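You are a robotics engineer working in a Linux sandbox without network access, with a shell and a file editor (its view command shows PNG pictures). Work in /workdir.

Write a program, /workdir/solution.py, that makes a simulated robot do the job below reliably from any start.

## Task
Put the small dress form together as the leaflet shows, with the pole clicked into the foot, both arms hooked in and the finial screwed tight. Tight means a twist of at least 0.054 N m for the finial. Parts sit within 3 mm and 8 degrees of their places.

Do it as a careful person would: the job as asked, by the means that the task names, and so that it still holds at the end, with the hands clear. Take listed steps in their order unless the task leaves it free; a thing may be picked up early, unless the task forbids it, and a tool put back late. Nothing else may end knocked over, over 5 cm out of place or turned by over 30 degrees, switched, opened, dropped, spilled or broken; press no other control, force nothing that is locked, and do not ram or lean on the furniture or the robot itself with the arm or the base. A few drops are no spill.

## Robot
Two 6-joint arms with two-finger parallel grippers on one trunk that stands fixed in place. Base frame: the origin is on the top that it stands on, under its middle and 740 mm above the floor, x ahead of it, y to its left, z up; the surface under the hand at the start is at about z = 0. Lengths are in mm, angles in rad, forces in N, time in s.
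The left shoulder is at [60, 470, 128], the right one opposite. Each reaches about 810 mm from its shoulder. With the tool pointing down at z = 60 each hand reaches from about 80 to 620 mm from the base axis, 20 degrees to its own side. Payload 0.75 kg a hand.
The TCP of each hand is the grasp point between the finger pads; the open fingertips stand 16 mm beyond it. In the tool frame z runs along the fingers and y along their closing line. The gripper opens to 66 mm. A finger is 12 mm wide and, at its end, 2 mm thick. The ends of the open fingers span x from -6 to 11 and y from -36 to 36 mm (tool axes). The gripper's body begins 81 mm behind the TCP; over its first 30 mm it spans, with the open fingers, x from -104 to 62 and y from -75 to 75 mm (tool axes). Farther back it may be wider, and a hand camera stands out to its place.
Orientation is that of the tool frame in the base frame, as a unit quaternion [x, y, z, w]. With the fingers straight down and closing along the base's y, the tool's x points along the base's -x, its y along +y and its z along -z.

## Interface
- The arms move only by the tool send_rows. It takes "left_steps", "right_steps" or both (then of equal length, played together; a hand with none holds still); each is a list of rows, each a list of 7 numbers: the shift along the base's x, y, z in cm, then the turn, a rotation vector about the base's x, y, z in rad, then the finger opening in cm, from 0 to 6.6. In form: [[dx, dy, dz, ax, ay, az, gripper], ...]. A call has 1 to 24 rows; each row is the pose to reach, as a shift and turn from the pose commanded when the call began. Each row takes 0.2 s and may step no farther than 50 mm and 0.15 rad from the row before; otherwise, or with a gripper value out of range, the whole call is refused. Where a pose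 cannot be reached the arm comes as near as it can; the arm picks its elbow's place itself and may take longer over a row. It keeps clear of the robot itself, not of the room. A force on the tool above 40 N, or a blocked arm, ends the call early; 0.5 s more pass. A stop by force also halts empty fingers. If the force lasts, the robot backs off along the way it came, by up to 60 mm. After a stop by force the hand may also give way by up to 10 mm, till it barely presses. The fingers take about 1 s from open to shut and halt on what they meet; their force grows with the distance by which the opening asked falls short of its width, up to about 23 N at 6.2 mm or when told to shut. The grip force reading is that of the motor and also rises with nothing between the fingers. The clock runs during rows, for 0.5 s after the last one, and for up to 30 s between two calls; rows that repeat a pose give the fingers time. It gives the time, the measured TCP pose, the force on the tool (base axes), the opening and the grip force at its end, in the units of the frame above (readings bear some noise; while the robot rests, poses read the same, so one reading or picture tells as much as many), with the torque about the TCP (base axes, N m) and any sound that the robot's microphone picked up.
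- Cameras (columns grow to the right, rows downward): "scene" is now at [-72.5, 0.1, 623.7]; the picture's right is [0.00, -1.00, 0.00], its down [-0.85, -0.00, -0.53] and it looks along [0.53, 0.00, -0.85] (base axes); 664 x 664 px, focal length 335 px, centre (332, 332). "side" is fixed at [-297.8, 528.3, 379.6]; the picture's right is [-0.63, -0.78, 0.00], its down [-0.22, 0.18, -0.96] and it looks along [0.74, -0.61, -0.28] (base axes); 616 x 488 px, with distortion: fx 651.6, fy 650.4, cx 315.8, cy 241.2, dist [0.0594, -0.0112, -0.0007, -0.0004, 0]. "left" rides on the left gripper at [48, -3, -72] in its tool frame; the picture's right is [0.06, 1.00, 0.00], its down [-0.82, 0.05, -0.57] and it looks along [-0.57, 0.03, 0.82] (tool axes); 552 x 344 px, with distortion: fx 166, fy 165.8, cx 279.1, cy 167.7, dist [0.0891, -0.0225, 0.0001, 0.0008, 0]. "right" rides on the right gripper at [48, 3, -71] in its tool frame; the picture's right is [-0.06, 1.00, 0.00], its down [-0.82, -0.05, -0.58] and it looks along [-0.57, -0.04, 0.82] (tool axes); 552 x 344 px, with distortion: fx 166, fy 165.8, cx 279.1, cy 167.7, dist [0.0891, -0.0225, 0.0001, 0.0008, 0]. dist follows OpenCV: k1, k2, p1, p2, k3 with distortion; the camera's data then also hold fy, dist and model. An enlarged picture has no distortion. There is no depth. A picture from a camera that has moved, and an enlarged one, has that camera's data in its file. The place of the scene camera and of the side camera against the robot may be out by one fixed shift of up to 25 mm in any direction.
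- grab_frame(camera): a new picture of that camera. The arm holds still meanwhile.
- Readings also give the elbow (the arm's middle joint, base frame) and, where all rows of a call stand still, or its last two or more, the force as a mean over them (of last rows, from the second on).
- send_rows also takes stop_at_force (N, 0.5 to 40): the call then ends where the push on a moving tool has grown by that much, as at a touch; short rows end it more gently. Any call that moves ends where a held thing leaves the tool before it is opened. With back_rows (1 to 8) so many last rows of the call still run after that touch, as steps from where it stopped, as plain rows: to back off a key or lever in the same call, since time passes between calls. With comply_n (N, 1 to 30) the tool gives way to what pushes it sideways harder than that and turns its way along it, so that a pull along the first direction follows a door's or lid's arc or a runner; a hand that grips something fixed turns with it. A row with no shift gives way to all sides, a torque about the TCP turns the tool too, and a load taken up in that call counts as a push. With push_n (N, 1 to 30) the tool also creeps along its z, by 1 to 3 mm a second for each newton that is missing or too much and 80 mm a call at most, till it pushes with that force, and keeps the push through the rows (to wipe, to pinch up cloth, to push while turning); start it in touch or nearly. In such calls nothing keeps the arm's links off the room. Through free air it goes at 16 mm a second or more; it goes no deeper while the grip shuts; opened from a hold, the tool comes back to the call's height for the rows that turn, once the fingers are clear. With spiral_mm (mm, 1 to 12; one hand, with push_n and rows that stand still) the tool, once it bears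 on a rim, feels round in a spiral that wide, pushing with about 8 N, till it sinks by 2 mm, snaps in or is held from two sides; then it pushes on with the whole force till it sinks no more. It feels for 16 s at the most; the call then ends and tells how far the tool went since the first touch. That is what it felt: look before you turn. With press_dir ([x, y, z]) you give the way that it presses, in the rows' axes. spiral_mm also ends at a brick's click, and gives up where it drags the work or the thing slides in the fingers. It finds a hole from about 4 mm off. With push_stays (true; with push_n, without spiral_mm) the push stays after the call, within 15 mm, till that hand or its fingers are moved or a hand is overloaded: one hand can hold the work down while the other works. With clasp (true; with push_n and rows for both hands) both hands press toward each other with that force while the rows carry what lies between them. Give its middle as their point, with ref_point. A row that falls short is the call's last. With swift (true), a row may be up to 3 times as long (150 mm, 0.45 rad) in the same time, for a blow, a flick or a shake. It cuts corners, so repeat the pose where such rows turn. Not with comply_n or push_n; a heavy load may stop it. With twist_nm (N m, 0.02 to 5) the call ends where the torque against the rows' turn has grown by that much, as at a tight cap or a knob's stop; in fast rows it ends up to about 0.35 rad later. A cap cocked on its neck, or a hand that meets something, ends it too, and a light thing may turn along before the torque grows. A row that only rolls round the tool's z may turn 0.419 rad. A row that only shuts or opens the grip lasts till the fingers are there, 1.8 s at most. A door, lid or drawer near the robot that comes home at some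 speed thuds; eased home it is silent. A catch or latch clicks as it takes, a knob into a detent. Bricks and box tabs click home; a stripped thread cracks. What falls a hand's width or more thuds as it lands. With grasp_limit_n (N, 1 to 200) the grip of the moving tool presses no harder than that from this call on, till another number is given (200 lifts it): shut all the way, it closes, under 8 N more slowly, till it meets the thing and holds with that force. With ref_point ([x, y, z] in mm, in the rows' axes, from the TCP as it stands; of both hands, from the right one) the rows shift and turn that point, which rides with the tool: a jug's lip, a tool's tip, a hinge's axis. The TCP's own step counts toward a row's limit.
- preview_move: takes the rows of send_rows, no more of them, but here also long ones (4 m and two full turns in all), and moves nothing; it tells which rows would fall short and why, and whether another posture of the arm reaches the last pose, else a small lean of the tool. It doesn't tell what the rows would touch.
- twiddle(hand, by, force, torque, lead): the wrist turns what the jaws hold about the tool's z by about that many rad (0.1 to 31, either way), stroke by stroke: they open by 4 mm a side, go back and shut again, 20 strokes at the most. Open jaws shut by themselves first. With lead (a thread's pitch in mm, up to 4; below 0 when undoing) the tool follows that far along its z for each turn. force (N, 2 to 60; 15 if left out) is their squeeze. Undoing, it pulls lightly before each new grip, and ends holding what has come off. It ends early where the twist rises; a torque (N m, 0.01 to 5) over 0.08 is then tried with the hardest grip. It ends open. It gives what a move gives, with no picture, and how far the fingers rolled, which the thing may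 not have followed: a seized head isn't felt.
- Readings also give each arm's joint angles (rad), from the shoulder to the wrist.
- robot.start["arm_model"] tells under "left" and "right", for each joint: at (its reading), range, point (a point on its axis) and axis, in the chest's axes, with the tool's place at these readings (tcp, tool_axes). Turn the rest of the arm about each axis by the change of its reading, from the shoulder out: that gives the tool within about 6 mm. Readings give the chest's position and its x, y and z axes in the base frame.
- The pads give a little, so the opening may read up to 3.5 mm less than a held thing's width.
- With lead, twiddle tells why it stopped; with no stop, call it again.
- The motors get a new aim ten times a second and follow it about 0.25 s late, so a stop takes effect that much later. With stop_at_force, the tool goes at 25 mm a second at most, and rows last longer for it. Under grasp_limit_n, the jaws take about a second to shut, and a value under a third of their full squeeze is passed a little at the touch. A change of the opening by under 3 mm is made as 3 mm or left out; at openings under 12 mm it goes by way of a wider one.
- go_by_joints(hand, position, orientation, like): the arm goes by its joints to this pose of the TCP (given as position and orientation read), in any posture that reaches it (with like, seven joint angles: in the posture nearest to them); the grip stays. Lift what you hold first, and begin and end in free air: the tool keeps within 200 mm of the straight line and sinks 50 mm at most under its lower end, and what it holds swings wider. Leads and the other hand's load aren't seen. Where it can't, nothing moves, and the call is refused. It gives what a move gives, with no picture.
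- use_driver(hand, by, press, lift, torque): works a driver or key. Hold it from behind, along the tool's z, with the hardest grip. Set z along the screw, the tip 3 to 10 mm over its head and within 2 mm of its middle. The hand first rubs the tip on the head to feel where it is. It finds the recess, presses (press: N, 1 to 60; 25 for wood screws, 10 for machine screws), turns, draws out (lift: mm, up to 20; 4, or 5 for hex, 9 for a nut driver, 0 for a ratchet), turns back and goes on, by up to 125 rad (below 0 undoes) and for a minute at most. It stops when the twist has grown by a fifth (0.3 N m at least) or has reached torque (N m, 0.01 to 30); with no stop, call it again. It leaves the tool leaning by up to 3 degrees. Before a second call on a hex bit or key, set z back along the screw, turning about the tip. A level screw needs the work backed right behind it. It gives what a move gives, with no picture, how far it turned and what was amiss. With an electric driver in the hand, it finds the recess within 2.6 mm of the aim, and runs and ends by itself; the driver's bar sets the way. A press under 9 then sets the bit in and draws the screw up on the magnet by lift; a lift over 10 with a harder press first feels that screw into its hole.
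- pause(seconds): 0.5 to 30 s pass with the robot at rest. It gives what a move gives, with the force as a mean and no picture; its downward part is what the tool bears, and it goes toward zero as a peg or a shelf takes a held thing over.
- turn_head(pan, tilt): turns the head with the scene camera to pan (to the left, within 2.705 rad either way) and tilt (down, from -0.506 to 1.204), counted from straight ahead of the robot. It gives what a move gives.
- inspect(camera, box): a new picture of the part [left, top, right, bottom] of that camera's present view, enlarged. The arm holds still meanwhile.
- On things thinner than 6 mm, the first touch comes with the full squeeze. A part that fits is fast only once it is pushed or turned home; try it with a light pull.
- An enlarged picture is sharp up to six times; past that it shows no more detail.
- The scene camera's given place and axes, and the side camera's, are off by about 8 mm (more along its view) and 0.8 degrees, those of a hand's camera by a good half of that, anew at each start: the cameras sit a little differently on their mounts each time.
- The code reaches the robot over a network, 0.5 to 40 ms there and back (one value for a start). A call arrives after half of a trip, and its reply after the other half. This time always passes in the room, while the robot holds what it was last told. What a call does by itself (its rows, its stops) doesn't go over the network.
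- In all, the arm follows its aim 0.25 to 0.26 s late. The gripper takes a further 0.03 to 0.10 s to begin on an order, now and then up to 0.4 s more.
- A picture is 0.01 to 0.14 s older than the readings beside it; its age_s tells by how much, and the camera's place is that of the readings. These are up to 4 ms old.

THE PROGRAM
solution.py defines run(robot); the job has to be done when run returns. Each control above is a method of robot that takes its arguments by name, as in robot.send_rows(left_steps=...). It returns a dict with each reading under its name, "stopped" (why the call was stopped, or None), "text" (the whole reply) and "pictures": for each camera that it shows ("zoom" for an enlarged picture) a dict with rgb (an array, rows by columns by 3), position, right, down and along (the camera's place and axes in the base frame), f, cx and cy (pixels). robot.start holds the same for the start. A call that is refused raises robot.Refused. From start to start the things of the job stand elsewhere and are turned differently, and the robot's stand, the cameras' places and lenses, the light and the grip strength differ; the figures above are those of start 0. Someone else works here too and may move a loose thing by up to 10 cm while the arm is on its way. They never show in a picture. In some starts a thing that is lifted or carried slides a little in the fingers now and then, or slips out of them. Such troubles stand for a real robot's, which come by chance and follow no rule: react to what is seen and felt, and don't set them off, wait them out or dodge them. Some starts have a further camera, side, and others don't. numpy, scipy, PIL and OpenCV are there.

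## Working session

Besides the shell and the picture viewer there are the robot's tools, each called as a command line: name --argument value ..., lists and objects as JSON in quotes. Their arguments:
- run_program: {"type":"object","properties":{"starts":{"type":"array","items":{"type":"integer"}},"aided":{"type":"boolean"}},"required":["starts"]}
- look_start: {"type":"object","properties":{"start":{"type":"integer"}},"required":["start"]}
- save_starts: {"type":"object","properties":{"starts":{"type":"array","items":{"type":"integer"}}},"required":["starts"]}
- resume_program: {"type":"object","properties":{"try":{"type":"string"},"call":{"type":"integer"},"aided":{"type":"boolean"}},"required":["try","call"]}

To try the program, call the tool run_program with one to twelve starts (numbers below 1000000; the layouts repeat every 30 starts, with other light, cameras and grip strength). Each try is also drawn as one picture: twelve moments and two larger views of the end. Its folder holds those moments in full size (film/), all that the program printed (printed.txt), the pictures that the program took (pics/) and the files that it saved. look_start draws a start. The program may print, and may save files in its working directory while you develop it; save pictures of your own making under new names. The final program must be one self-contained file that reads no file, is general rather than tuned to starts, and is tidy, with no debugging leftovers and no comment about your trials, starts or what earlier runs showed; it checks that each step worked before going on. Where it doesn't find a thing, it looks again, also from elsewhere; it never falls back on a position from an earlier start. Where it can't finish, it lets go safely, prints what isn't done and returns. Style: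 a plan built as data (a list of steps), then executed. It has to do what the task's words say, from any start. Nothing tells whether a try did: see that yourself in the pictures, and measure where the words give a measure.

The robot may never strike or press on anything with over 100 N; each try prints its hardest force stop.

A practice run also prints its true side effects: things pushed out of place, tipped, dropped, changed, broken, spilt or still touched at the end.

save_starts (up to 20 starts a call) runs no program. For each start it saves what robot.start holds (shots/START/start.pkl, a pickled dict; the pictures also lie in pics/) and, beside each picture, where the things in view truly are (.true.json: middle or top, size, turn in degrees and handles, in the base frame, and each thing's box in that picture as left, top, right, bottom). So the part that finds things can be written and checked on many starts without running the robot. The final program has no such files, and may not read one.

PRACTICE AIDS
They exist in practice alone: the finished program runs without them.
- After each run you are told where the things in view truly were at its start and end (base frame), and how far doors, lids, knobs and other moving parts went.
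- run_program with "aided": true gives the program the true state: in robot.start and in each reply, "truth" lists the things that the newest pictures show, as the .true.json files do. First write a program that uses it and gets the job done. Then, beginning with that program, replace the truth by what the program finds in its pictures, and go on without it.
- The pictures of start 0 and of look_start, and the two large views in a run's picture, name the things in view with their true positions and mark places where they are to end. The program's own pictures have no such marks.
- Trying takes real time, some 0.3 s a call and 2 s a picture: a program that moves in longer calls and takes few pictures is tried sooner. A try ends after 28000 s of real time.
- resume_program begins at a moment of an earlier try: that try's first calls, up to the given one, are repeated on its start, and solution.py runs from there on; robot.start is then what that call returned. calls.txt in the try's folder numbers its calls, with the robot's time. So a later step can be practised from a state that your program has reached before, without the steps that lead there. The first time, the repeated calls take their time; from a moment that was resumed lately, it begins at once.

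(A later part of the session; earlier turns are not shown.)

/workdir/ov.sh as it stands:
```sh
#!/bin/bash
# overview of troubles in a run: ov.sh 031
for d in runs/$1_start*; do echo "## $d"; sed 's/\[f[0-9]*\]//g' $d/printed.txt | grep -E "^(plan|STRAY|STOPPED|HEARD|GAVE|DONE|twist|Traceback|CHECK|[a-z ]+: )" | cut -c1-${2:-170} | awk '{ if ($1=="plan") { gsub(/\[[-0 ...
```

run_program --starts '[5,8,11,13,20,25,10,23]' --aided true

```text
start 5: the program ran to its end; ended at 1412 s after 964 calls; force stops 0; side effects: none; picture: runs/032_start5/film.png
truly, at the start (base frame, mm): wooden stem middle [214.0, -106.0, 24.0], turned -54.0 degrees; hip block middle [220.0, 269.0, 28.0], turned 21.0 degrees; waist block middle [452.0, -261.0, 23.0], turned -152.0 degrees; chest block middle [349.0, -147.0, 26.0], turned 21.0 degrees; shoulder block middle [352.0, 315.0, 23.0], turned 135.0 degrees; neck block middle [52.0, 114.0, 11.0], turned -164.0 degrees; neck plate middle [327.0, 227.0, 14.0], turned 68.0 degrees; padded arm middle [230.0, 8.0, 17.0], turned 0.0 degrees; padded arm middle [416.0, 12.0, 17.0], turned -180.0 degrees; square pole middle [435.0, 145.0, 123.0], turned -90.0 degrees; finial middle [284.0, -305.0, 22.0], turned -43.0 degrees; dress form foot middle [330.0, 10.0, 32.0], turned -90.0 degrees; brown project board middle [420.0, 10.0, 19.0], turned -90.0 degrees; leaflet middle [584.0, 10.0, 142.0], turned -90.0 degrees
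truly, at the end (base frame, mm): wooden stem middle [330.0, 10.0, 69.0], turned -91.0 degrees; hip block middle [330.0, 10.0, 103.0], turned -90.0 degrees; waist block middle [330.0, 10.0, 136.0], turned -90.0 degrees; chest block middle [330.0, 10.0, 166.0], turned 90.0 degrees; shoulder block middle [330.0, 10.0, 197.0], turned -90.0 degrees; neck block middle [330.0, 10.0, 221.0], turned -90.0 degrees; neck plate middle [330.0, 10.0, 237.0], turned 89.0 degrees; padded arm middle [330.0, 51.0, 163.0], turned 90.0 degrees; padded arm middle [330.0, -31.0, 163.0], turned -90.0 degrees; square pole middle [330.0, 10.0, 138.0], turned 180.0 degrees; finial middle [330.0, 10.0, 255.0], turned 81.0 degrees
ole 0.73 [-0.0, -0.0, -0.0, -0.0, -0.0, 0.0] [0.2, -0.6, -0.2] [[1.4, -1.3, 0.2]]
[f79]sink -3 [-0.2, 0.0, 1.7, -0.2, 0.1, 0.2] [1.2, -1.9, 6.9]
regard neck plate 0.94 [0.2, 0.2, -0.3, 1.6, 0.2, 0.3] [-0.1, 0.1, 0.3] [[0.3, -0.4, 0.0]]
[f80]sits neck plate 0.88 [0.7, 0.2, -0.7, 0.1, 0.1, 0.4]
[f81]STATE p15 call 705
===== 15 set the finial on the pole call 705 cpu 107 real 1042
form 0 0.72 [0.6, 0.0, -0.1, 0.0, 0.1, 0.1]
plan finial [('right', 'goal', 27, [-0.01, 0.77, -0.64])]
spot finial 0.92 [0.5, -0.0, -0.1, 0.3, 0.1, 0.3] [0.3, -0.0, -0.2]
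[f82]spot finial 0.98 [0.1, 0.0, -0.0, 0.0, -0.1, 0.0] [0.3, 0.0, -0.1]
[f83]take finial opening 26.0 27.0
regard finial 0.9 [-0.1, 0.1, 0.0, 0.1, 0.4, 0.2] [-0.1, 0.0, 0.0] []
[f84]watch 112 1229.65
regard finial 0.94 [-0.4, -1.4, -0.5, 0.8, 0.2, -0.2] [0.4, 1.0, -0.6] [[0.2, 0.2, -0.7]]
regard pole 0.74 [-0.5, -0.2, -0.0, -0.0, -0.0, 0.0] [0.4, 1.0, -0.6] [[0.2, 0.2, -0.7]]
[f85]line up 0 [-0.8, 2.3, -15.0] 0.86
regard finial 0.91 [0.2, -0.1, -0.1, 0.1, -0.5, -0.6] [0.2, 1.1, -0.6] [[0.6, 0.5, -1.1]]
regard pole 0.73 [0.1, -0.1, -0.0, 0.0, -0.0, -0.0] [0.2, 1.1, -0.6] [[0.6, 0.5, -1.1]]
[f86]line up 1 [0.4, 0.5, -4.5] 0.59
regard finial 0.91 [-0.2, 0.2, 0.3, 0.8, 0.1, 0.7] [0.4, 1.4, -0.9] [[1.0, 1.1, -0.4]]
regard pole 0.71 [-0.2, -0.0, 0.0, 0.0, -0.0, -0.0] [0.4, 1.4, -0.9] [[1.0, 1.1, -0.4]]
[f87]sink 1 [-0.2, -0.0, 0.4, -0.2, 0.0, -0.0] [10.4, 11.8, 4.5]
regard finial 0.92 [-0.1, 0.2, -0.6, 0.5, 0.4, -0.4] [0.5, 0.7, -0.1] [[0.3, 0.3, -0.5]]
[f88]sits finial 0.95 [0.4, 0.4, -0.6, -0.1, -0.1, -1.1]
[f89]STATE p16 call 750
===== 16 screw the finial tight call 750 cpu 110 real 1098
form 0 0.74 [0.7, 0.4, -0.1, 0.0, 0.0, -0.0]
spot finial 0.97 [-0.3, -0.1, -0.6, 0.0, 0.2, -1.1] [-0.1, -0.1, 0.2]
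[f90]spot finial 0.99 [0.1, -0.0, -0.0, 0.1, -0.3, 0.1] [0.3, -0.1, -0.1]
[f91]spot finial 0.94 [-0.0, -0.1, 0.0, -0.5, -0.1, 1.3] [0.0, -0.3, 0.1]
[f92]spot finial 0.98 [0.1, -0.0, 0.0, 0.4, -0.1, 0.2] [0.2, -0.0, 0.1]
[f93]finial left 5.37
spot finial 0.95 [-0.2, -0.0, -0.0, -0.2, 0.4, 0.4] [-0.3, -0.1, 0.3]
[f94]spot finial 1.0 [0.1, -0.0, 0.0, -0.3, -0.2, 0.0] [0.3, -0.1, 0.4]
[f95]finial left 3.13
spot finial 0.93 [-0.1, -0.1, 0.2, 0.0, -0.3, -1.1] [-0.0, -0.3, 0.1]
[f96]spot finial 1.0 [0.1, -0.0, 0.0, 0.1, 0.1, 0.3] [0.3, -0.1, 0.0]
[f97]finial left 1.1
twist 13 0.11
STATE p17 call 959
===== 17 check the form call 959 cpu 113 real 1550
form 0 0.71 [-0.3, -0.2, -0.0, -0.0, 0.0, -0.6]
STATE p18 call 964
DONE 964 1556

start 8: the program ran to its end; ended at 1612 s after 1145 calls; force stops 0; side effects: none; picture: runs/032_start8/film.png
truly, at the start (base frame, mm): wooden stem middle [175.0, -114.0, 24.0], turned -46.0 degrees; hip block middle [139.0, 161.0, 28.0], turned 36.0 degrees; waist block middle [314.0, -296.0, 23.0], turned 64.0 degrees; chest block middle [147.0, -251.0, 26.0], turned -16.0 degrees; shoulder block middle [273.0, 214.0, 23.0], turned 99.0 degrees; neck block middle [-14.0, 100.0, 11.0], turned -74.0 degrees; neck plate middle [282.0, 313.0, 14.0], turned -27.0 degrees; padded arm middle [130.0, 8.0, 17.0], turned 0.0 degrees; padded arm middle [316.0, 12.0, 17.0], turned -180.0 degrees; square pole middle [335.0, 145.0, 123.0], turned -90.0 degrees; finial middle [354.0, -160.0, 22.0], turned -25.0 degrees; leaflet middle [484.0, 10.0, 142.0], turned -90.0 degrees; brown project board middle [320.0, 10.0, 19.0], turned -90.0 degrees; dress form foot middle [230.0, 10.0, 32.0], turned -90.0 degrees
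truly, at the end (base frame, mm): wooden stem middle [230.0, 10.0, 69.0], turned -92.0 degrees; hip block middle [230.0, 10.0, 103.0], turned 89.0 degrees; waist block middle [230.0, 10.0, 136.0], turned 89.0 degrees; chest block middle [230.0, 10.0, 166.0], turned 89.0 degrees; shoulder block middle [230.0, 10.0, 197.0], turned 89.0 degrees; neck block middle [230.0, 10.0, 221.0], turned 1.0 degrees; neck plate middle [230.0, 10.0, 237.0], turned 180.0 degrees; padded arm middle [230.0, 51.0, 163.0], turned 89.0 degrees; padded arm middle [229.0, -32.0, 163.0], turned -91.0 degrees; square pole middle [230.0, 10.0, 138.0], turned 180.0 degrees; finial middle [230.0, 10.0, 255.0], turned 93.0 degrees
 place: neck block
TROUBLE in check the form call 1117
[('wooden s', [0, 0, 69], 0, -92), ('hip bloc', [0, 0, 103], 0, 89), ('waist bl', [0, 0, 136], 0, 89), ('chest bl', [0, 0, 166], 0, 89), ('shoulder', [0, 0, 197], 0, 89), ('neck blo', [0, 0, 221], 0, 1), ('neck pla', [0, 0, 237], 0, 180), ('padded a', [-1, -42, 163], 3, -91), ('padded a', [0, 41, 163], 3, 89), ('square p', [0, 0, 138], 0, 180), ('finial', [0, 0, 255], 0, 93), ('brown pr', [90, 0, 19], 0, -90), ('dress fo', [0, 0, 32], 0, -90)]
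STATE t1117 call 1117
board [-0.0, 0.2, 0.0, 0.0, 0.0, -0.0]
form 0 0.81 [-0.0, 0.0, -0.1, -0.0, 0.1, -0.0]
check the form: not seen in place: neck block
TROUBLE in check the form call 1125
[('wooden s', [0, 0, 69], 0, -92), ('hip bloc', [0, 0, 103], 0, 89), ('waist bl', [0, 0, 136], 0, 89), ('chest bl', [0, 0, 166], 0, 89), ('shoulder', [0, 0, 197], 0, 89), ('neck blo', [0, 0, 221], 0, 1), ('neck pla', [0, 0, 237], 0, 180), ('padded a', [-1, -42, 163], 3, -91), ('padded a', [0, 41, 163], 3, 89), ('square p', [0, 0, 138], 0, 180), ('finial', [0, 0, 255], 0, 93), ('brown pr', [90, 0, 19], 0, -90), ('dress fo', [0, 0, 32], 0, -90)]
STATE t1125 call 1125
board [-0.0, 0.2, 0.0, 0.0, 0.0, -0.0]
form 0 0.81 [0.0, -0.0, -0.1, -0.0, 0.1, -0.0]
check the form: not seen in place: neck block
TROUBLE in check the form call 1133
[('wooden s', [0, 0, 69], 0, -92), ('hip bloc', [0, 0, 103], 0, 89), ('waist bl', [0, 0, 136], 0, 89), ('chest bl', [0, 0, 166], 0, 89), ('shoulder', [0, 0, 197], 0, 89), ('neck blo', [0, 0, 221], 0, 1), ('neck pla', [0, 0, 237], 0, 180), ('padded a', [-1, -42, 163], 3, -91), ('padded a', [0, 41, 163], 3, 89), ('square p', [0, 0, 138], 0, 180), ('finial', [0, 0, 255], 0, 93), ('brown pr', [90, 0, 19], 0, -90), ('dress fo', [0, 0, 32], 0, -90)]
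STATE t1133 call 1133
board [-0.0, 0.2, 0.0, 0.0, 0.0, -0.0]
form 0 0.81 [0.0, 0.0, -0.1, -0.0, 0.1, -0.0]
check the form: not seen in place: neck block
TROUBLE in check the form call 1141
[('wooden s', [0, 0, 69], 0, -92), ('hip bloc', [0, 0, 103], 0, 89), ('waist bl', [0, 0, 136], 0, 89), ('chest bl', [0, 0, 166], 0, 89), ('shoulder', [0, 0, 197], 0, 89), ('neck blo', [0, 0, 221], 0, 1), ('neck pla', [0, 0, 237], 0, 180), ('padded a', [-1, -42, 163], 3, -91), ('padded a', [0, 41, 163], 3, 89), ('square p', [0, 0, 138], 0, 180), ('finial', [0, 0, 255], 0, 93), ('brown pr', [90, 0, 19], 0, -90), ('dress fo', [0, 0, 32], 0, -90)]
STATE t1141 call 1141
board [-0.0, 0.2, 0.0, 0.0, 0.0, -0.0]
GAVE UP check the form

start 11: the program ran to its end; ended at 1451 s after 953 calls; force stops 0; side effects: none; picture: runs/032_start11/film.png
truly, at the start (base frame, mm): wooden stem middle [170.0, -115.0, 24.0], turned -90.0 degrees; hip block middle [135.0, 291.0, 28.0], turned 133.0 degrees; waist block middle [341.0, -151.0, 23.0], turned 0.0 degrees; chest block middle [253.0, -257.0, 26.0], turned 35.0 degrees; shoulder block middle [376.0, 227.0, 23.0], turned 170.0 degrees; neck block middle [142.0, 109.0, 20.0], turned -161.0 degrees; neck plate middle [301.0, 110.0, 14.0], turned -167.0 degrees; padded arm middle [180.0, 8.0, 17.0], turned 0.0 degrees; padded arm middle [366.0, 12.0, 17.0], turned -180.0 degrees; square pole middle [385.0, 145.0, 123.0], turned -90.0 degrees; finial middle [226.0, 136.0, 22.0], turned -42.0 degrees; dress form foot middle [280.0, 10.0, 32.0], turned -90.0 degrees; brown project board middle [370.0, 10.0, 19.0], turned -90.0 degrees; leaflet middle [534.0, 10.0, 142.0], turned -90.0 degrees
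truly, at the end (base frame, mm): wooden stem middle [281.0, 9.0, 69.0], turned 0.0 degrees; hip block middle [281.0, 9.0, 103.0], turned -90.0 degrees; waist block middle [280.0, 9.0, 136.0], turned 89.0 degrees; chest block middle [280.0, 9.0, 166.0], turned 89.0 degrees; shoulder block middle [281.0, 9.0, 197.0], turned 90.0 degrees; neck block middle [281.0, 9.0, 221.0], turned -90.0 degrees; neck plate middle [280.0, 9.0, 237.0], turned 179.0 degrees; padded arm middle [282.0, 50.0, 163.0], turned 90.0 degrees; padded arm middle [281.0, -32.0, 163.0], turned -90.0 degrees; square pole middle [281.0, 9.0, 138.0], turned 180.0 degrees; finial middle [281.0, 9.0, 255.0], turned -32.0 degrees
86]line up 0 [-0.9, -2.5, -15.6] 0.84
regard finial 0.94 [0.2, -0.3, -0.3, -0.5, -0.3, -2.9] [-0.1, -1.0, -0.7] [[0.7, 0.0, -1.4]]
regard pole 0.8 [-0.1, 0.0, 0.0, 0.0, -0.0, 0.0] [-0.1, -1.0, -0.7] [[0.7, 0.0, -1.4]]
[f87]line up 1 [0.4, 0.2, -1.2] 0.42
regard finial 0.93 [0.2, 0.3, -0.1, 0.5, 0.0, 2.2] [-0.2, -1.0, -0.7] [[0.7, 0.2, -1.3]]
regard pole 0.78 [-0.0, 0.1, 0.0, -0.0, 0.0, 0.0] [-0.2, -1.0, -0.7] [[0.7, 0.2, -1.3]]
[f88]line up 2 [-0.5, -0.2, 2.0] 0.47
regard finial 0.95 [-0.4, 0.1, 0.4, -0.1, -0.3, -3.3] [0.2, -1.2, -1.1] [[0.9, 0.5, -1.8]]
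regard pole 0.81 [0.0, -0.0, -0.0, 0.0, 0.0, 0.0] [0.2, -1.2, -1.1] [[0.9, 0.5, -1.8]]
[f89]line up 3 [0.3, -0.3, -3.1] 0.74
regard finial 0.93 [0.7, -0.1, -0.6, 0.3, 0.2, -3.0] [-0.4, -0.7, -0.4] [[0.1, 0.8, -0.8]]
regard pole 0.71 [0.5, 0.6, 0.0, -0.0, 0.0, 0.0] [-0.4, -0.7, -0.4] [[0.1, 0.8, -0.8]]
[f90]plan finial [('left', 'goal', 27, [-0.3, -0.74, -0.6])]
watch 110 1310.99
regard finial 0.97 [-0.3, 0.0, 0.4, 0.2, -0.1, 0.5] [-0.2, -0.7, -0.8] [[1.1, -1.0, -1.4]]
regard pole 0.9 [-0.4, -0.8, -0.0, 0.0, -0.0, -0.0] [-0.2, -0.7, -0.8] [[1.1, -1.0, -1.4]]
[f91]line up 0 [-0.0, -1.1, -11.6] 0.59
regard finial 0.95 [-0.4, 0.0, 0.2, 0.5, -0.0, -0.0] [0.2, -0.4, -1.0] [[0.8, -0.3, -1.2]]
regard pole 0.83 [-0.1, -0.1, 0.0, 0.0, -0.0, 0.0] [0.2, -0.4, -1.0] [[0.8, -0.3, -1.2]]
[f92]sink -3 [-0.4, -0.2, 0.3, -0.3, 0.3, -0.3] [5.3, -3.7, 9.5]
regard finial 0.94 [0.5, 0.2, -0.7, 0.5, -0.1, -0.2] [-0.1, -0.6, -0.4] [[0.4, -0.8, -1.1]]
[f93]sits finial 0.94 [-0.1, 0.2, -0.2, 0.2, 0.1, -0.6]
[f94]STATE p16 call 769
===== 16 screw the finial tight call 769 cpu 129 real 1146
form 0 0.73 [0.6, 0.1, -0.1, 0.1, -0.0, -0.0]
spot finial 0.94 [-0.8, -0.0, -0.2, 0.0, 0.3, -0.8] [-0.2, -1.2, -0.6]
[f95]spot finial 0.99 [0.3, -0.2, -0.0, 0.3, -0.4, 0.0] [0.7, -0.5, -1.2]
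[f96]spot finial 0.97 [0.0, 0.1, -0.2, -0.8, -0.0, 1.0] [0.0, -0.6, -0.7]
[f97]spot finial 0.99 [0.0, -0.3, -0.0, 0.3, -0.1, -0.0] [0.1, -0.7, -0.4]
[f98]finial left 5.53
spot finial 0.98 [0.1, 0.1, -0.1, -0.5, 0.0, 0.5] [-0.4, -0.6, -0.4]
[f99]spot finial 1.0 [-0.1, -0.2, -0.0, 0.4, -0.0, 0.0] [-0.2, -0.5, -0.5]
[f100]finial left 3.14
spot finial 0.99 [0.2, -0.1, 0.0, -0.4, 0.1, -0.4] [-0.2, -0.6, -0.2]
[f101]spot finial 1.0 [0.0, -0.3, -0.0, 0.3, -0.1, 0.0] [0.1, -0.8, -0.2]
[f102]finial left 0.89
twist 13 0.1
STATE p17 call 948
===== 17 check the form call 948 cpu 132 real 1590
form 0 0.72 [0.1, -0.7, -0.0, 0.0, -0.1, -0.3]
STATE p18 call 953
DONE 953 1596

start 13: the program ran to its end; ended at 410 s after 249 calls; force stops 0; side effects: none; picture: runs/032_start13/film.png
truly, at the start (base frame, mm): wooden stem middle [138.0, -91.0, 24.0], turned -100.0 degrees; hip block middle [143.0, 178.0, 28.0], turned -130.0 degrees; waist block middle [330.0, -107.0, 23.0], turned 15.0 degrees; chest block middle [208.0, -121.0, 26.0], turned -90.0 degrees; shoulder block middle [301.0, 226.0, 23.0], turned -174.0 degrees; neck block middle [-24.0, 219.0, 11.0], turned -95.0 degrees; neck plate middle [174.0, 329.0, 14.0], turned -28.0 degrees; padded arm middle [130.0, 8.0, 17.0], turned 0.0 degrees; padded arm middle [316.0, 12.0, 17.0], turned -180.0 degrees; square pole middle [335.0, 145.0, 123.0], turned -90.0 degrees; finial middle [327.0, -241.0, 22.0], turned -57.0 degrees; leaflet middle [484.0, 10.0, 142.0], turned -90.0 degrees; brown project board middle [320.0, 10.0, 19.0], turned -90.0 degrees; dress form foot middle [230.0, 10.0, 32.0], turned -90.0 degrees
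truly, at the end (base frame, mm): wooden stem middle [138.0, -91.0, 24.0], turned -100.0 degrees; hip block middle [143.0, 178.0, 28.0], turned -130.0 degrees; waist block middle [330.0, -107.0, 23.0], turned 15.0 degrees; chest block middle [208.0, -121.0, 26.0], turned -90.0 degrees; shoulder block middle [301.0, 226.0, 23.0], turned -174.0 degrees; neck block middle [-24.0, 219.0, 11.0], turned -95.0 degrees; neck plate middle [174.0, 329.0, 14.0], turned -28.0 degrees; padded arm middle [130.0, 8.0, 17.0], turned 0.0 degrees; padded arm middle [316.0, 12.0, 17.0], turned -180.0 degrees; square pole middle [231.0, -286.0, 14.0], turned -124.0 degrees; finial middle [327.0, -241.0, 22.0], turned -57.0 degrees
', [-56, 319, 14], 0, -28), ('padded a', [-100, -2, 17], 88, 0), ('padded a', [86, 2, 17], 88, -180), ('square p', [1, -296, 14], 90, -124), ('finial', [97, -251, 22], 0, -57), ('brown pr', [90, 0, 19], 0, -90), ('dress fo', [0, 0, 32], 0, -90)]
STATE t209 call 209
board [0.0, 0.0, 0.0, 0.0, 0.0, -0.0]
form 0 0.89 [0.0, -0.0, -0.1, -0.1, -0.1, -0.1]
plan pole []
set the pole into the foot: no grip brings the pole to its place
TROUBLE in set the pole into the foot call 221
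[('wooden s', [-92, -101, 24], 0, -100), ('hip bloc', [-87, 168, 28], 0, -130), ('waist bl', [100, -117, 23], 0, 15), ('chest bl', [-22, -131, 26], 0, -90), ('shoulder', [71, 216, 23], 0, -174), ('neck blo', [-254, 209, 11], 0, -95), ('neck pla', [-56, 319, 14], 0, -28), ('padded a', [-100, -2, 17], 88, 0), ('padded a', [86, 2, 17], 88, -180), ('square p', [1, -296, 14], 90, -124), ('finial', [97, -251, 22], 0, -57), ('brown pr', [90, 0, 19], 0, -90), ('dress fo', [0, 0, 32], 0, -90)]
STATE t221 call 221
board [0.0, 0.0, 0.0, 0.0, 0.0, -0.0]
form 0 0.89 [0.0, 0.0, -0.1, -0.1, -0.1, -0.0]
plan pole []
set the pole into the foot: no grip brings the pole to its place
TROUBLE in set the pole into the foot call 233
[('wooden s', [-92, -101, 24], 0, -100), ('hip bloc', [-87, 168, 28], 0, -130), ('waist bl', [100, -117, 23], 0, 15), ('chest bl', [-22, -131, 26], 0, -90), ('shoulder', [71, 216, 23], 0, -174), ('neck blo', [-254, 209, 11], 0, -95), ('neck pla', [-56, 319, 14], 0, -28), ('padded a', [-100, -2, 17], 88, 0), ('padded a', [86, 2, 17], 88, -180), ('square p', [1, -296, 14], 90, -124), ('finial', [97, -251, 22], 0, -57), ('brown pr', [90, 0, 19], 0, -90), ('dress fo', [0, 0, 32], 0, -90)]
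STATE t233 call 233
board [0.0, 0.0, 0.0, 0.0, 0.0, -0.0]
form 0 0.89 [-0.0, 0.0, -0.1, -0.1, -0.1, 0.0]
plan pole []
set the pole into the foot: no grip brings the pole to its place
TROUBLE in set the pole into the foot call 245
[('wooden s', [-92, -101, 24], 0, -100), ('hip bloc', [-87, 168, 28], 0, -130), ('waist bl', [100, -117, 23], 0, 15), ('chest bl', [-22, -131, 26], 0, -90), ('shoulder', [71, 216, 23], 0, -174), ('neck blo', [-254, 209, 11], 0, -95), ('neck pla', [-56, 319, 14], 0, -28), ('padded a', [-100, -2, 17], 88, 0), ('padded a', [86, 2, 17], 88, -180), ('square p', [1, -296, 14], 90, -124), ('finial', [97, -251, 22], 0, -57), ('brown pr', [90, 0, 19], 0, -90), ('dress fo', [0, 0, 32], 0, -90)]
STATE t245 call 245
board [0.0, 0.0, 0.0, 0.0, 0.0, -0.0]
GAVE UP set the pole into the foot

start 20: the program ran to its end; ended at 1624 s after 1293 calls; force stops 0; side effects: none; picture: runs/032_start20/film.png
truly, at the start (base frame, mm): wooden stem middle [265.0, -150.0, 24.0], turned 51.0 degrees; hip block middle [245.0, 125.0, 28.0], turned -5.0 degrees; waist block middle [368.0, -156.0, 23.0], turned 2.0 degrees; chest block middle [425.0, -304.0, 26.0], turned -48.0 degrees; shoulder block middle [312.0, 256.0, 23.0], turned 102.0 degrees; neck block middle [165.0, 121.0, 20.0], turned 72.0 degrees; neck plate middle [353.0, 92.0, 14.0], turned -30.0 degrees; padded arm middle [230.0, -42.0, 17.0], turned 0.0 degrees; padded arm middle [416.0, -38.0, 17.0], turned -180.0 degrees; square pole middle [435.0, 95.0, 123.0], turned -90.0 degrees; finial middle [270.0, -265.0, 22.0], turned 64.0 degrees; dress form foot middle [330.0, -40.0, 32.0], turned -90.0 degrees; brown project board middle [420.0, -40.0, 19.0], turned -90.0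 degrees; leaflet middle [584.0, -40.0, 142.0], turned -90.0 degrees
truly, at the end (base frame, mm): wooden stem middle [331.0, -41.0, 69.0], turned 180.0 degrees; hip block middle [331.0, -41.0, 103.0], turned -90.0 degrees; waist block middle [331.0, -41.0, 136.0], turned 90.0 degrees; chest block middle [331.0, -41.0, 166.0], turned -91.0 degrees; shoulder block middle [260.0, 78.0, 23.0], turned 0.0 degrees; neck block middle [165.0, 120.0, 20.0], turned 72.0 degrees; neck plate middle [353.0, 91.0, 14.0], turned -30.0 degrees; padded arm middle [231.0, -43.0, 17.0], turned 0.0 degrees; padded arm middle [417.0, -39.0, 17.0], turned -179.0 degrees; square pole middle [331.0, -41.0, 138.0], turned 179.0 degrees; finial middle [270.0, -266.0, 22.0], turned 64.0 degrees
, 0.1, 0.1] [-0.2, 0.1, -0.4]
[f161]plan shoulder block [('left', 'lying', 56, [-0.0, -0.0, -1.0])]
spot shoulder block 0.97 [0.1, 0.0, -0.2, -0.1, -0.1, -0.0] [-0.1, 0.8, -0.6]
[f162]spot shoulder block 0.97 [0.0, 0.3, -0.0, -0.1, -0.1, 0.1] [0.1, 0.7, -0.4]
[f163]take shoulder block opening 51.0 56.0
regard shoulder block 0.94 [-0.0, -0.8, 0.4, 0.1, -0.1, -0.1] [-0.5, 1.2, -0.0] []
[f164]regard shoulder block 0.96 [-0.2, 0.3, 0.1, -0.0, -0.0, 0.1] [-0.3, 0.9, -0.1] []
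[f165]sink -2 [0.1, 0.6, -0.1, 0.3, -0.1, 0.2] [3.9, -3.9, 17.1]
spot shoulder block 0.97 [-0.3, -0.0, 0.3, -0.3, -0.1, -0.2] [-0.1, 0.8, 0.0]
[f166]plan shoulder block [('left', 'lying', 56, [-0.0, -0.0, -1.0])]
spot shoulder block 0.97 [-0.0, -0.0, 0.1, 0.0, -0.0, 0.0] [0.2, 0.9, -0.2]
[f167]spot shoulder block 0.97 [-0.0, 0.4, -0.0, -0.1, 0.0, 0.2] [-0.0, 1.0, -0.3]
[f168]take shoulder block opening 51.0 56.0
regard shoulder block 0.95 [0.6, -0.4, -0.0, -0.1, -0.1, -0.2] [-0.4, 0.9, -0.2] []
[f169]regard shoulder block 0.94 [-0.1, -0.3, -0.1, 0.0, 0.0, -0.1] [-0.3, 1.2, -0.1] []
[f170]sink -3 [0.5, -0.8, -0.1, -0.3, -0.2, 0.2] [2.5, -4.9, 13.5]
spot shoulder block 0.98 [-0.3, -0.1, 0.2, 0.1, -0.1, -0.0] [-0.3, 0.9, 0.0]
[f171]plan shoulder block [('left', 'lying', 56, [-0.0, -0.0, -1.0])]
spot shoulder block 0.98 [-0.1, -0.0, 0.1, -0.1, 0.1, 0.0] [-0.1, 0.1, -0.1]
[f172]spot shoulder block 0.94 [0.1, 0.0, -0.0, -0.1, 0.2, 0.1] [0.2, 0.1, -0.3]
[f173]take shoulder block opening 51.6 56.0
regard shoulder block 0.98 [0.1, -0.4, 0.1, 0.1, -0.1, 0.2] [0.1, -0.1, -0.1] []
[f174]regard shoulder block 0.97 [0.4, -0.2, 0.0, 0.0, 0.0, -0.0] [-0.3, 0.1, -0.1] []
[f175]sink -4 [0.7, -1.5, 0.4, -0.9, -0.4, 0.0] [-1.7, 3.4, 4.8]
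spot shoulder block 0.96 [-0.5, -0.6, -0.1, 1.0, 0.1, -0.1] [-0.2, 0.1, -0.1]
[f176]slide on the shoulder block: the shoulder block could not be brought into a good grip
TROUBLE in slide on the shoulder block call 1288
[('wooden s', [1, -1, 69], 0, 180), ('hip bloc', [1, -1, 103], 0, -90), ('waist bl', [1, -1, 136], 0, 90), ('chest bl', [1, -1, 166], 0, -91), ('shoulder', [-70, 118, 23], 180, 0), ('neck blo', [-165, 160, 20], 0, 72), ('neck pla', [23, 131, 14], 0, -30), ('padded a', [-99, -3, 17], 88, 0), ('padded a', [87, 1, 17], 88, -179), ('square p', [1, -1, 138], 0, 179), ('finial', [-60, -226, 22], 0, 64), ('dress fo', [1, -1, 32], 0, -91), ('brown pr', [90, 0, 19], 0, -90)]
STATE t1288 call 1288
board [-0.2, 0.5, 0.0, 0.0, 0.0, -0.0]
GAVE UP slide on the shoulder block

start 25: the program ran to its end; ended at 1503 s after 983 calls; force stops 0; side effects: none; picture: runs/032_start25/film.png
truly, at the start (base frame, mm): wooden stem middle [136.0, -132.0, 24.0], turned 77.0 degrees; hip block middle [180.0, 219.0, 28.0], turned 124.0 degrees; waist block middle [410.0, -261.0, 23.0], turned -20.0 degrees; chest block middle [233.0, -304.0, 26.0], turned 175.0 degrees; shoulder block middle [293.0, 214.0, 23.0], turned 144.0 degrees; neck block middle [51.0, 152.0, 17.0], turned -63.0 degrees; neck plate middle [248.0, 125.0, 14.0], turned -54.0 degrees; padded arm middle [130.0, 8.0, 17.0], turned 0.0 degrees; padded arm middle [316.0, 12.0, 17.0], turned -180.0 degrees; square pole middle [335.0, 145.0, 123.0], turned -90.0 degrees; finial middle [294.0, -244.0, 22.0], turned 1.0 degrees; leaflet middle [484.0, 10.0, 142.0], turned -90.0 degrees; brown project board middle [320.0, 10.0, 19.0], turned -90.0 degrees; dress form foot middle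 [230.0, 10.0, 32.0], turned -90.0 degrees
truly, at the end (base frame, mm): wooden stem middle [230.0, 10.0, 69.0], turned 180.0 degrees; hip block middle [230.0, 10.0, 103.0], turned 90.0 degrees; waist block middle [230.0, 10.0, 136.0], turned 91.0 degrees; chest block middle [230.0, 10.0, 166.0], turned -90.0 degrees; shoulder block middle [230.0, 10.0, 197.0], turned 91.0 degrees; neck block middle [230.0, 10.0, 221.0], turned -89.0 degrees; neck plate middle [230.0, 10.0, 237.0], turned 1.0 degrees; padded arm middle [230.0, 51.0, 163.0], turned 91.0 degrees; padded arm middle [230.0, -31.0, 163.0], turned -89.0 degrees; square pole middle [230.0, 10.0, 138.0], turned -179.0 degrees; finial middle [230.0, 10.0, 255.0], turned 99.0 degrees
.0
regard finial 0.98 [0.4, -0.2, 0.0, -0.1, -1.1, 0.3] [0.2, -0.1, 0.0] []
[f84]watch 113 1310.4
regard finial 0.95 [-0.8, 0.7, -1.4, -0.5, 0.2, 0.5] [0.7, -0.1, -0.6] [[-0.3, -0.6, -1.0]]
regard pole 0.92 [-0.5, -0.1, -0.0, 0.0, -0.0, -0.0] [0.7, -0.1, -0.6] [[-0.3, -0.6, -1.0]]
[f85]line up 0 [-0.1, 1.0, -13.0] 0.19
regard finial 0.94 [0.0, 0.1, 0.1, 0.9, -0.4, 2.0] [0.8, -0.1, -0.7] [[0.5, 0.5, -0.9]]
regard pole 0.82 [-0.0, -0.7, 0.0, 0.0, -0.0, 0.0] [0.8, -0.1, -0.7] [[0.5, 0.5, -0.9]]
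[f86]line up 1 [-0.2, -0.9, 1.0] 0.44
regard finial 0.94 [0.3, -0.1, -0.0, -0.1, 0.2, 0.6] [0.5, 0.1, -0.8] [[-0.0, 0.2, -0.7]]
regard pole 0.84 [0.0, 0.9, 0.0, -0.0, 0.0, 0.0] [0.5, 0.1, -0.8] [[-0.0, 0.2, -0.7]]
[f87]sink -8 [0.3, 1.1, 0.3, 0.6, -0.3, -0.1] [2.7, 3.5, 11.5]
regard finial 0.97 [-0.2, -0.6, -0.5, 0.1, 0.4, 0.5] [0.6, -0.0, -0.3] [[0.0, 0.3, -1.0]]
[f88]sits finial 0.94 [-0.0, -0.0, -0.1, 0.7, -0.3, -2.9]
[f89]STATE p16 call 760
===== 16 screw the finial tight call 760 cpu 123 real 1156
form 0 0.83 [0.3, -0.1, -0.0, -0.0, 0.0, -0.2]
spot finial 0.97 [0.1, -0.2, -0.2, -0.5, 0.5, -1.3] [0.1, -0.2, -0.6]
[f90]spot finial 0.98 [0.0, -0.0, -0.0, -0.2, -0.5, 0.2] [0.0, -0.1, -0.6]
[f91]spot finial 0.98 [-0.2, 0.1, -0.2, -0.1, 0.2, -0.3] [0.4, -0.4, -0.2]
[f92]spot finial 0.99 [0.1, 0.0, -0.0, 0.4, -0.2, 0.0] [0.4, 0.0, -0.3]
[f93]finial left 5.54
spot finial 1.0 [-0.1, -0.0, -0.1, -0.4, 0.0, 0.7] [0.5, -0.3, -0.0]
[f94]spot finial 1.0 [0.1, -0.1, -0.0, 0.2, 0.1, -0.1] [0.3, -0.2, -0.1]
[f95]finial left 3.23
spot finial 0.99 [-0.1, 0.0, -0.1, -0.2, -0.1, 0.5] [0.4, -0.2, -0.0]
[f96]spot finial 0.98 [0.1, -0.1, -0.0, 0.3, -0.1, -0.0] [0.2, -0.1, -0.1]
[f97]finial left 0.9
twist 13 0.12
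STATE p17 call 970
===== 17 check the form call 970 cpu 125 real 1642
form 0 0.83 [0.1, -0.1, -0.0, -0.0, 0.1, -0.2]
check the form: not seen in place: shoulder block
TROUBLE in check the form call 976
[('wooden s', [0, 0, 69], 0, 180), ('hip bloc', [0, 0, 103], 0, 90), ('waist bl', [0, 0, 136], 0, 91), ('chest bl', [0, 0, 166], 0, -90), ('shoulder', [0, 0, 197], 0, 91), ('neck blo', [0, 0, 221], 0, -89), ('neck pla', [0, 0, 237], 0, 1), ('padded a', [0, -41, 163], 3, -89), ('padded a', [0, 41, 163], 3, 91), ('square p', [0, 0, 138], 0, -179), ('finial', [0, 0, 255], 0, 99), ('dress fo', [0, 0, 32], 0, -90), ('brown pr', [90, 0, 19], 0, -90)]
STATE t976 call 976
board [-0.1, 0.2, 0.0, 0.0, 0.0, -0.0]
form 0 0.83 [-0.0, 0.0, -0.0, -0.0, 0.1, -0.0]
STATE p18 call 983
DONE 983 1656

start 10: the program ran to its end; ended at 843 s after 584 calls; force stops 0; side effects: none; picture: runs/032_start10/film.png
truly, at the start (base frame, mm): wooden stem middle [122.0, -82.0, 24.0], turned 26.0 degrees; hip block middle [183.0, 166.0, 28.0], turned 103.0 degrees; waist block middle [319.0, -277.0, 23.0], turned 3.0 degrees; chest block middle [146.0, -273.0, 26.0], turned -129.0 degrees; shoulder block middle [279.0, 149.0, 23.0], turned 100.0 degrees; neck block middle [7.0, 121.0, 11.0], turned 60.0 degrees; neck plate middle [223.0, 319.0, 14.0], turned -176.0 degrees; padded arm middle [130.0, 8.0, 17.0], turned 0.0 degrees; padded arm middle [316.0, 12.0, 17.0], turned -180.0 degrees; square pole middle [335.0, 145.0, 123.0], turned -90.0 degrees; finial middle [258.0, -91.0, 22.0], turned -4.0 degrees; leaflet middle [484.0, 10.0, 142.0], turned -90.0 degrees; dress form foot middle [230.0, 10.0, 32.0], turned -90.0 degrees; brown project board middle [320.0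, 10.0, 19.0], turned -90.0 degrees
truly, at the end (base frame, mm): wooden stem middle [230.0, 10.0, 69.0], turned 0.0 degrees; hip block middle [230.0, 10.0, 103.0], turned 91.0 degrees; waist block middle [230.0, 10.0, 136.0], turned -90.0 degrees; chest block middle [146.0, -273.0, 26.0], turned -129.0 degrees; shoulder block middle [279.0, 149.0, 23.0], turned 100.0 degrees; neck block middle [7.0, 121.0, 11.0], turned 60.0 degrees; neck plate middle [223.0, 319.0, 14.0], turned -176.0 degrees; padded arm middle [130.0, 8.0, 17.0], turned 0.0 degrees; padded arm middle [316.0, 12.0, 17.0], turned -180.0 degrees; square pole middle [230.0, 10.0, 138.0], turned -179.0 degrees; finial middle [258.0, -91.0, 22.0], turned -4.0 degrees
0, 0.0] [0.2, -0.3, -0.8]
[f44]take chest block opening 0.0 56.6
slide on the chest block: the fingers did not get the chest block
TROUBLE in slide on the chest block call 526
[('wooden s', [0, 0, 69], 0, 0), ('hip bloc', [0, 0, 103], 0, 91), ('waist bl', [0, 0, 136], 0, -90), ('chest bl', [-84, -283, 26], 0, -129), ('shoulder', [49, 139, 23], 0, 100), ('neck blo', [-223, 111, 11], 0, 60), ('neck pla', [-7, 309, 14], 0, -176), ('padded a', [-100, -2, 17], 88, 0), ('padded a', [86, 2, 17], 88, -180), ('square p', [0, 0, 138], 0, -179), ('finial', [28, -101, 22], 0, -4), ('dress fo', [0, 0, 32], 0, -90), ('brown pr', [90, 0, 19], 0, -90)]
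STATE t526 call 526
form 0 0.86 [0.0, 0.0, -0.0, -0.0, -0.0, -0.0]
plan chest block [('right', 'lying', 56, [0.0, 0.0, -1.0])]
spot chest block 0.93 [-0.1, 0.3, 0.2, 0.1, -0.1, 0.1] [0.4, -0.2, -0.8]
[f45]spot chest block 0.9 [0.2, -0.1, -0.0, -0.0, -0.0, -0.0] [0.5, -0.3, -1.0]
[f46]take chest block opening 0.0 56.6
slide on the chest block: the fingers did not get the chest block
TROUBLE in slide on the chest block call 553
[('wooden s', [0, 0, 69], 0, 0), ('hip bloc', [0, 0, 103], 0, 91), ('waist bl', [0, 0, 136], 0, -90), ('chest bl', [-84, -283, 26], 0, -129), ('shoulder', [49, 139, 23], 0, 100), ('neck blo', [-223, 111, 11], 0, 60), ('neck pla', [-7, 309, 14], 0, -176), ('padded a', [-100, -2, 17], 88, 0), ('padded a', [86, 2, 17], 88, -180), ('square p', [0, 0, 138], 0, -179), ('finial', [28, -101, 22], 0, -4), ('dress fo', [0, 0, 32], 0, -90), ('brown pr', [90, 0, 19], 0, -90)]
STATE t553 call 553
form 0 0.85 [0.0, -0.0, -0.0, -0.0, -0.0, 0.0]
plan chest block [('right', 'lying', 56, [-0.26, 0.0, -0.97])]
spot chest block 0.96 [-0.1, -0.1, -0.3, -0.1, 0.1, -0.0] [0.3, -0.2, -0.5]
[f47]spot chest block 1.0 [0.1, -0.1, -0.0, 0.0, -0.2, 0.1] [0.3, -0.3, -0.6]
[f48]take chest block opening 0.0 56.6
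slide on the chest block: the fingers did not get the chest block
TROUBLE in slide on the chest block call 580
[('wooden s', [0, 0, 69], 0, 0), ('hip bloc', [0, 0, 103], 0, 91), ('waist bl', [0, 0, 136], 0, -90), ('chest bl', [-84, -283, 26], 0, -129), ('shoulder', [49, 139, 23], 0, 100), ('neck blo', [-223, 111, 11], 0, 60), ('neck pla', [-7, 309, 14], 0, -176), ('padded a', [-100, -2, 17], 88, 0), ('padded a', [86, 2, 17], 88, -180), ('square p', [0, 0, 138], 0, -179), ('finial', [28, -101, 22], 0, -4), ('dress fo', [0, 0, 32], 0, -90), ('brown pr', [90, 0, 19], 0, -90)]
STATE t580 call 580
GAVE UP slide on the chest block

start 23: the program ran to its end; ended at 1432 s after 939 calls; force stops 0; side effects: none; picture: runs/032_start23/film.png
truly, at the start (base frame, mm): wooden stem middle [130.0, -105.0, 24.0], turned -179.0 degrees; hip block middle [153.0, 254.0, 28.0], turned -109.0 degrees; waist block middle [318.0, -278.0, 23.0], turned 86.0 degrees; chest block middle [190.0, -252.0, 26.0], turned -58.0 degrees; shoulder block middle [326.0, 245.0, 23.0], turned 82.0 degrees; neck block middle [-33.0, 108.0, 11.0], turned -61.0 degrees; neck plate middle [334.0, -76.0, 14.0], turned 156.0 degrees; padded arm middle [130.0, 8.0, 17.0], turned 0.0 degrees; padded arm middle [316.0, 12.0, 17.0], turned -180.0 degrees; square pole middle [335.0, 145.0, 123.0], turned -90.0 degrees; finial middle [197.0, -91.0, 22.0], turned -158.0 degrees; dress form foot middle [230.0, 10.0, 32.0], turned -90.0 degrees; leaflet middle [484.0, 10.0, 142.0], turned -90.0 degrees; brown project board middle [320.0, 10.0, 19.0], turned -90.0 degrees
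truly, at the end (base frame, mm): wooden stem middle [230.0, 9.0, 69.0], turned -88.0 degrees; hip block middle [230.0, 9.0, 103.0], turned -88.0 degrees; waist block middle [231.0, 10.0, 136.0], turned 92.0 degrees; chest block middle [230.0, 10.0, 166.0], turned -88.0 degrees; shoulder block middle [230.0, 10.0, 196.0], turned 91.0 degrees; neck block middle [230.0, 10.0, 221.0], turned -88.0 degrees; neck plate middle [230.0, 9.0, 236.0], turned 180.0 degrees; padded arm middle [230.0, 51.0, 163.0], turned 91.0 degrees; padded arm middle [231.0, -31.0, 163.0], turned -89.0 degrees; square pole middle [230.0, 10.0, 138.0], turned -178.0 degrees; finial middle [230.0, 10.0, 255.0], turned -79.0 degrees
[-0.5, -0.1, -0.0, 0.0, -0.0, 0.0] [0.7, -0.6, -0.3] [[1.6, 0.3, -1.0]]
[f76]line up 0 [1.2, -1.0, -13.6] 0.57
regard neck plate 0.95 [-0.1, 0.0, -0.4, 0.1, -0.1, 0.7] [0.8, -0.1, 0.1] [[1.7, 1.1, 0.0]]
regard pole 0.83 [0.1, 0.2, 0.0, -0.0, -0.0, -0.0] [0.8, -0.1, 0.1] [[1.7, 1.1, 0.0]]
[f77]sink -1 [-0.7, -0.4, 1.2, 0.1, -0.1, 0.2] [2.3, 4.0, 7.7]
regard neck plate 0.94 [0.8, -0.0, -0.5, -0.2, 0.0, -1.2] [0.1, -0.7, 0.6] [[0.8, 0.6, 0.5]]
[f78]sits neck plate 0.9 [0.5, -0.3, -0.8, -0.1, 0.1, -1.4]
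[f79]STATE p15 call 688
===== 15 set the finial on the pole call 688 cpu 117 real 1039
form 0 0.82 [0.6, -0.1, -0.1, -0.0, 0.0, -0.0]
plan finial [('right', 'goal', 27, [-0.01, 0.77, -0.64])]
spot finial 0.87 [0.6, -0.0, -0.4, 0.3, -0.8, 0.7] [-0.3, 0.3, 0.4]
[f80]spot finial 0.88 [-0.1, 0.0, 0.0, 0.1, -0.9, 0.3] [-0.2, 0.1, 0.2]
[f81]take finial opening 26.0 27.0
regard finial 1.0 [-0.9, -0.2, -0.3, -0.8, 2.5, 0.6] [1.0, -0.2, 0.6] []
[f82]watch 116 1338.35
regard finial 0.96 [-0.2, 1.2, -2.3, 0.0, -0.7, 0.9] [0.7, 0.4, -0.6] [[0.9, -0.2, -0.6]]
regard pole 0.89 [-0.6, -0.2, -0.0, 0.0, -0.0, 0.0] [0.7, 0.4, -0.6] [[0.9, -0.2, -0.6]]
[f83]line up 0 [-1.2, -0.7, -10.7] 0.3
regard finial 0.97 [-0.5, -0.0, -0.1, 0.1, 0.6, 0.5] [1.2, 0.4, -0.5] [[0.9, 0.1, -0.5]]
regard pole 0.74 [-0.0, 0.1, 0.0, 0.0, -0.0, 0.0] [1.2, 0.4, -0.5] [[0.9, 0.1, -0.5]]
[f84]sink -2 [-0.5, 0.2, 0.0, 0.3, -0.0, 0.1] [3.0, 4.1, 7.9]
regard finial 0.98 [0.2, -0.1, -0.3, -0.1, 0.3, 2.0] [0.8, -0.1, -0.0] [[0.8, 0.2, -0.5]]
[f85]sits finial 0.96 [0.2, 0.1, -0.5, 0.3, -0.4, 1.1]
[f86]STATE p16 call 734
===== 16 screw the finial tight call 734 cpu 121 real 1091
form 0 0.8 [0.8, 0.1, -0.1, -0.0, 0.0, -0.0]
spot finial 0.97 [-0.1, -0.5, 0.1, -0.3, 0.7, 2.1] [-0.1, -0.3, 0.2]
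[f87]spot finial 0.99 [0.3, 0.0, -0.0, 0.1, -0.2, -0.0] [0.8, 0.0, -0.5]
[f88]spot finial 0.97 [-0.9, 0.3, -0.5, -0.3, -0.1, -1.4] [0.3, -0.3, 0.3]
[f89]spot finial 0.95 [0.4, -0.0, 0.0, -0.0, -0.4, -0.2] [0.9, -0.1, 0.5]
[f90]finial left 5.58
spot finial 0.98 [-0.2, -0.2, -0.1, -0.3, 0.0, 1.1] [0.4, -0.2, 0.6]
[f91]spot finial 1.0 [0.3, -0.1, 0.0, 0.4, -0.2, -0.0] [0.7, -0.3, 0.5]
[f92]finial left 3.26
spot finial 0.99 [-0.2, -0.1, -0.0, -0.3, 0.2, -1.1] [0.4, -0.1, 0.6]
[f93]spot finial 1.0 [0.3, -0.0, 0.0, 0.5, -0.1, 0.0] [0.9, -0.0, 0.6]
[f94]finial left 0.98
twist 13 0.11
STATE p17 call 934
===== 17 check the form call 934 cpu 123 real 1588
form 0 0.77 [-0.0, -0.5, -0.1, -0.0, 0.0, -0.1]
STATE p18 call 939
DONE 939 1595
```

```bash
cd /workdir; ./ov.sh 032 130 | cut -c1-700 | awk '!(seen[$0]++>1)'
```

```text
## runs/032_start10
   CHECK ['stem MISSING']
pole [(left, goal, 9, )] | 
   HEARD snap
wooden stem [(right, goal, 32, )] | hip block [(left, goal, 58, )] | waist block [(right, goal, 54, )] | 
   slide on the waist block: the waist block is not where it was
   STRAY waist block
waist block [(right, goal, 54, )] | chest block [(right, goal, 56, )] | 
   slide on the chest block: the fingers did not get the chest block
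chest block [(right, goal, 56, )] | 
   slide on the chest block: the fingers did not get the chest block
chest block [(right, goal, 56, )] | 
chest block [(right, lying, 56, )] | 
chest block [(right, lying, 56, )] | 
   GAVE UP slide on the chest block
## runs/032_start11
   CHECK ['second arm [-1.2  0.1  1.8] yaw 0 tilt 88/88']
pole [(left, goal, 9, )] | 
   HEARD snap
wooden stem [(right, goal, 32, )] | hip block [(left, goal, 58, )] | waist block [(right, goal, 54, )] | chest block [(right, goal, 56, )] | chest block [(right, goal, 54, )] | shoulder block [(left, goal, 56, )] | padded arm [(left, air, 43, ), (right, goal, 15, )] | padded arm [(right, air, 43, ), (left, goal, 15, )] | neck block [(left, goal, 31, )] | neck plate [(left, goal, 27, )] | finial [(left, goal, 27, )] | finial [(left, goal, 27, )] | 
   twist 13 0.1
   DONE 953 1596
## runs/032_start13
   CHECK ['second arm [-0.7  0.2  1.4] yaw 0 tilt 88/88']
   set the pole into the foot: the pole is not in the hand as it was
pole [] | 
   set the pole into the foot: no grip brings the pole to its place
pole [] | 
   set the pole into the foot: no grip brings the pole to its place
   GAVE UP set the pole into the foot
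## runs/032_start20
   CHECK ['second arm [-1.4  0.2  2. ] yaw 0 tilt 88/88']
wooden stem [(right, goal, 32, )] | wooden stem [(right, goal, 31, )] | hip block [(left, goal, 58, )] | waist block [(right, goal, 54, )] | chest block [(right, goal, 56, )] | shoulder block [(left, goal, 56, )] | 
   HEARD thud
   STOPPED left stopped in row 18 (left hand): the held thing left the tool; the commanded pose is now the measured one [1.3, 1.0, 0.
   slide on the shoulder block: the left arm was stopped on its way: stopped in row 18 (left hand): the held thing left the tool; the
   STRAY neck plate
shoulder block [(left, lying, 56, )] | shoulder block [(left, lying, 56, )] | shoulder block [(left, lying, 56, )] | shoulder block [(left, lying, 56, )] | shoulder block [(left, lying, 56, )] | 
   slide on the shoulder block: the shoulder block could not be brought into a good grip
shoulder block [(left, lying, 56, )] | shoulder block [(left, lying, 56, )] | shoulder block [(left, lying, 56, )] | shoulder block [(left, lying, 56, )] | shoulder block [(left, lying, 56, )] | 
   slide on the shoulder block: the shoulder block could not be brought into a good grip
   GAVE UP slide on the shoulder block
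## runs/032_start23
   CHECK ['second arm [-0.9  0.1  1.6] yaw 0 tilt 88/88']
wooden stem [(right, goal, 32, )] | hip block [(left, goal, 58, )] | waist block [(right, goal, 54, )] | chest block [(right, goal, 56, )] | shoulder block [(left, goal, 56, )] | padded arm [(left, air, 43, ), (right, goal, 16, )] | padded arm [(right, air, 43, ), (left, goal, 15, )] | neck block [(left, goal, 31, )] | neck plate [(right, goal, 27, )] | finial [(right, goal, 27, )] | 
   twist 13 0.11
   DONE 939 1595
## runs/032_start25
   CHECK ['neck [ 0.4 -0.6  0.4] yaw 2 tilt 27/27']
wooden stem [(right, goal, 32, )] | hip block [(left, goal, 58, )] | waist block [(right, goal, 54, )] | chest block [(right, goal, 56, )] | shoulder block [(left, goal, 56, )] | padded arm [(left, air, 43, ), (right, goal, 15, )] | padded arm [(right, air, 43, ), (left, goal, 15, )] | neck block [(left, goal, 31, )] | neck plate [(left, goal, 27, )] | finial [(right, goal, 27, )] | 
   twist 13 0.12
   check the form: not seen in place: shoulder block
   DONE 983 1656
## runs/032_start5
   CHECK ['first arm [-0.1 -0.1  1.6] yaw 0 tilt 88/88', 'second arm [-1.3  0.2  1.8] yaw 0 tilt 88/88']
wooden stem [(right, goal, 32, )] | hip block [(left, goal, 58, )] | waist block [(right, goal, 54, )] | chest block [(right, goal, 56, )] | shoulder block [(left, goal, 56, )] | 
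   STOPPED left stopped in row 6 (left hand): the held thing left the tool; the commanded pose is now the measured one [-3.1, 3.6, 0.
padded arm [(left, air, 43, ), (right, goal, 16, )] | padded arm [(right, air, 43, ), (left, goal, 15, )] | neck block [(left, goal, 31, )] | neck plate [(left, goal, 27, )] | finial [(right, goal, 27, )] | 
   twist 13 0.11
   DONE 964 1556
## runs/032_start8
   CHECK ['neck [-0.1  0.2  0.1] yaw -90 tilt 1/0']
wooden stem [(right, goal, 32, )] | hip block [(left, goal, 58, )] | waist block [(right, goal, 54, )] | chest block [(right, goal, 56, )] | shoulder block [(left, goal, 56, )] | padded arm [(left, lying, 43, )] | padded arm [(left, air, 18, ), (right, goal, 19, )] | padded arm [(right, air, 43, ), (left, goal, 15, )] | neck block [(left, goal, 31, )] | neck plate [(left, goal, 27, )] | finial [(right, goal, 27, )] | 
   twist 13 0.01
   twist 13 0.1
   check the form: not seen in place: neck block
   check the form: not seen in place: neck block
   GAVE UP check the form
```

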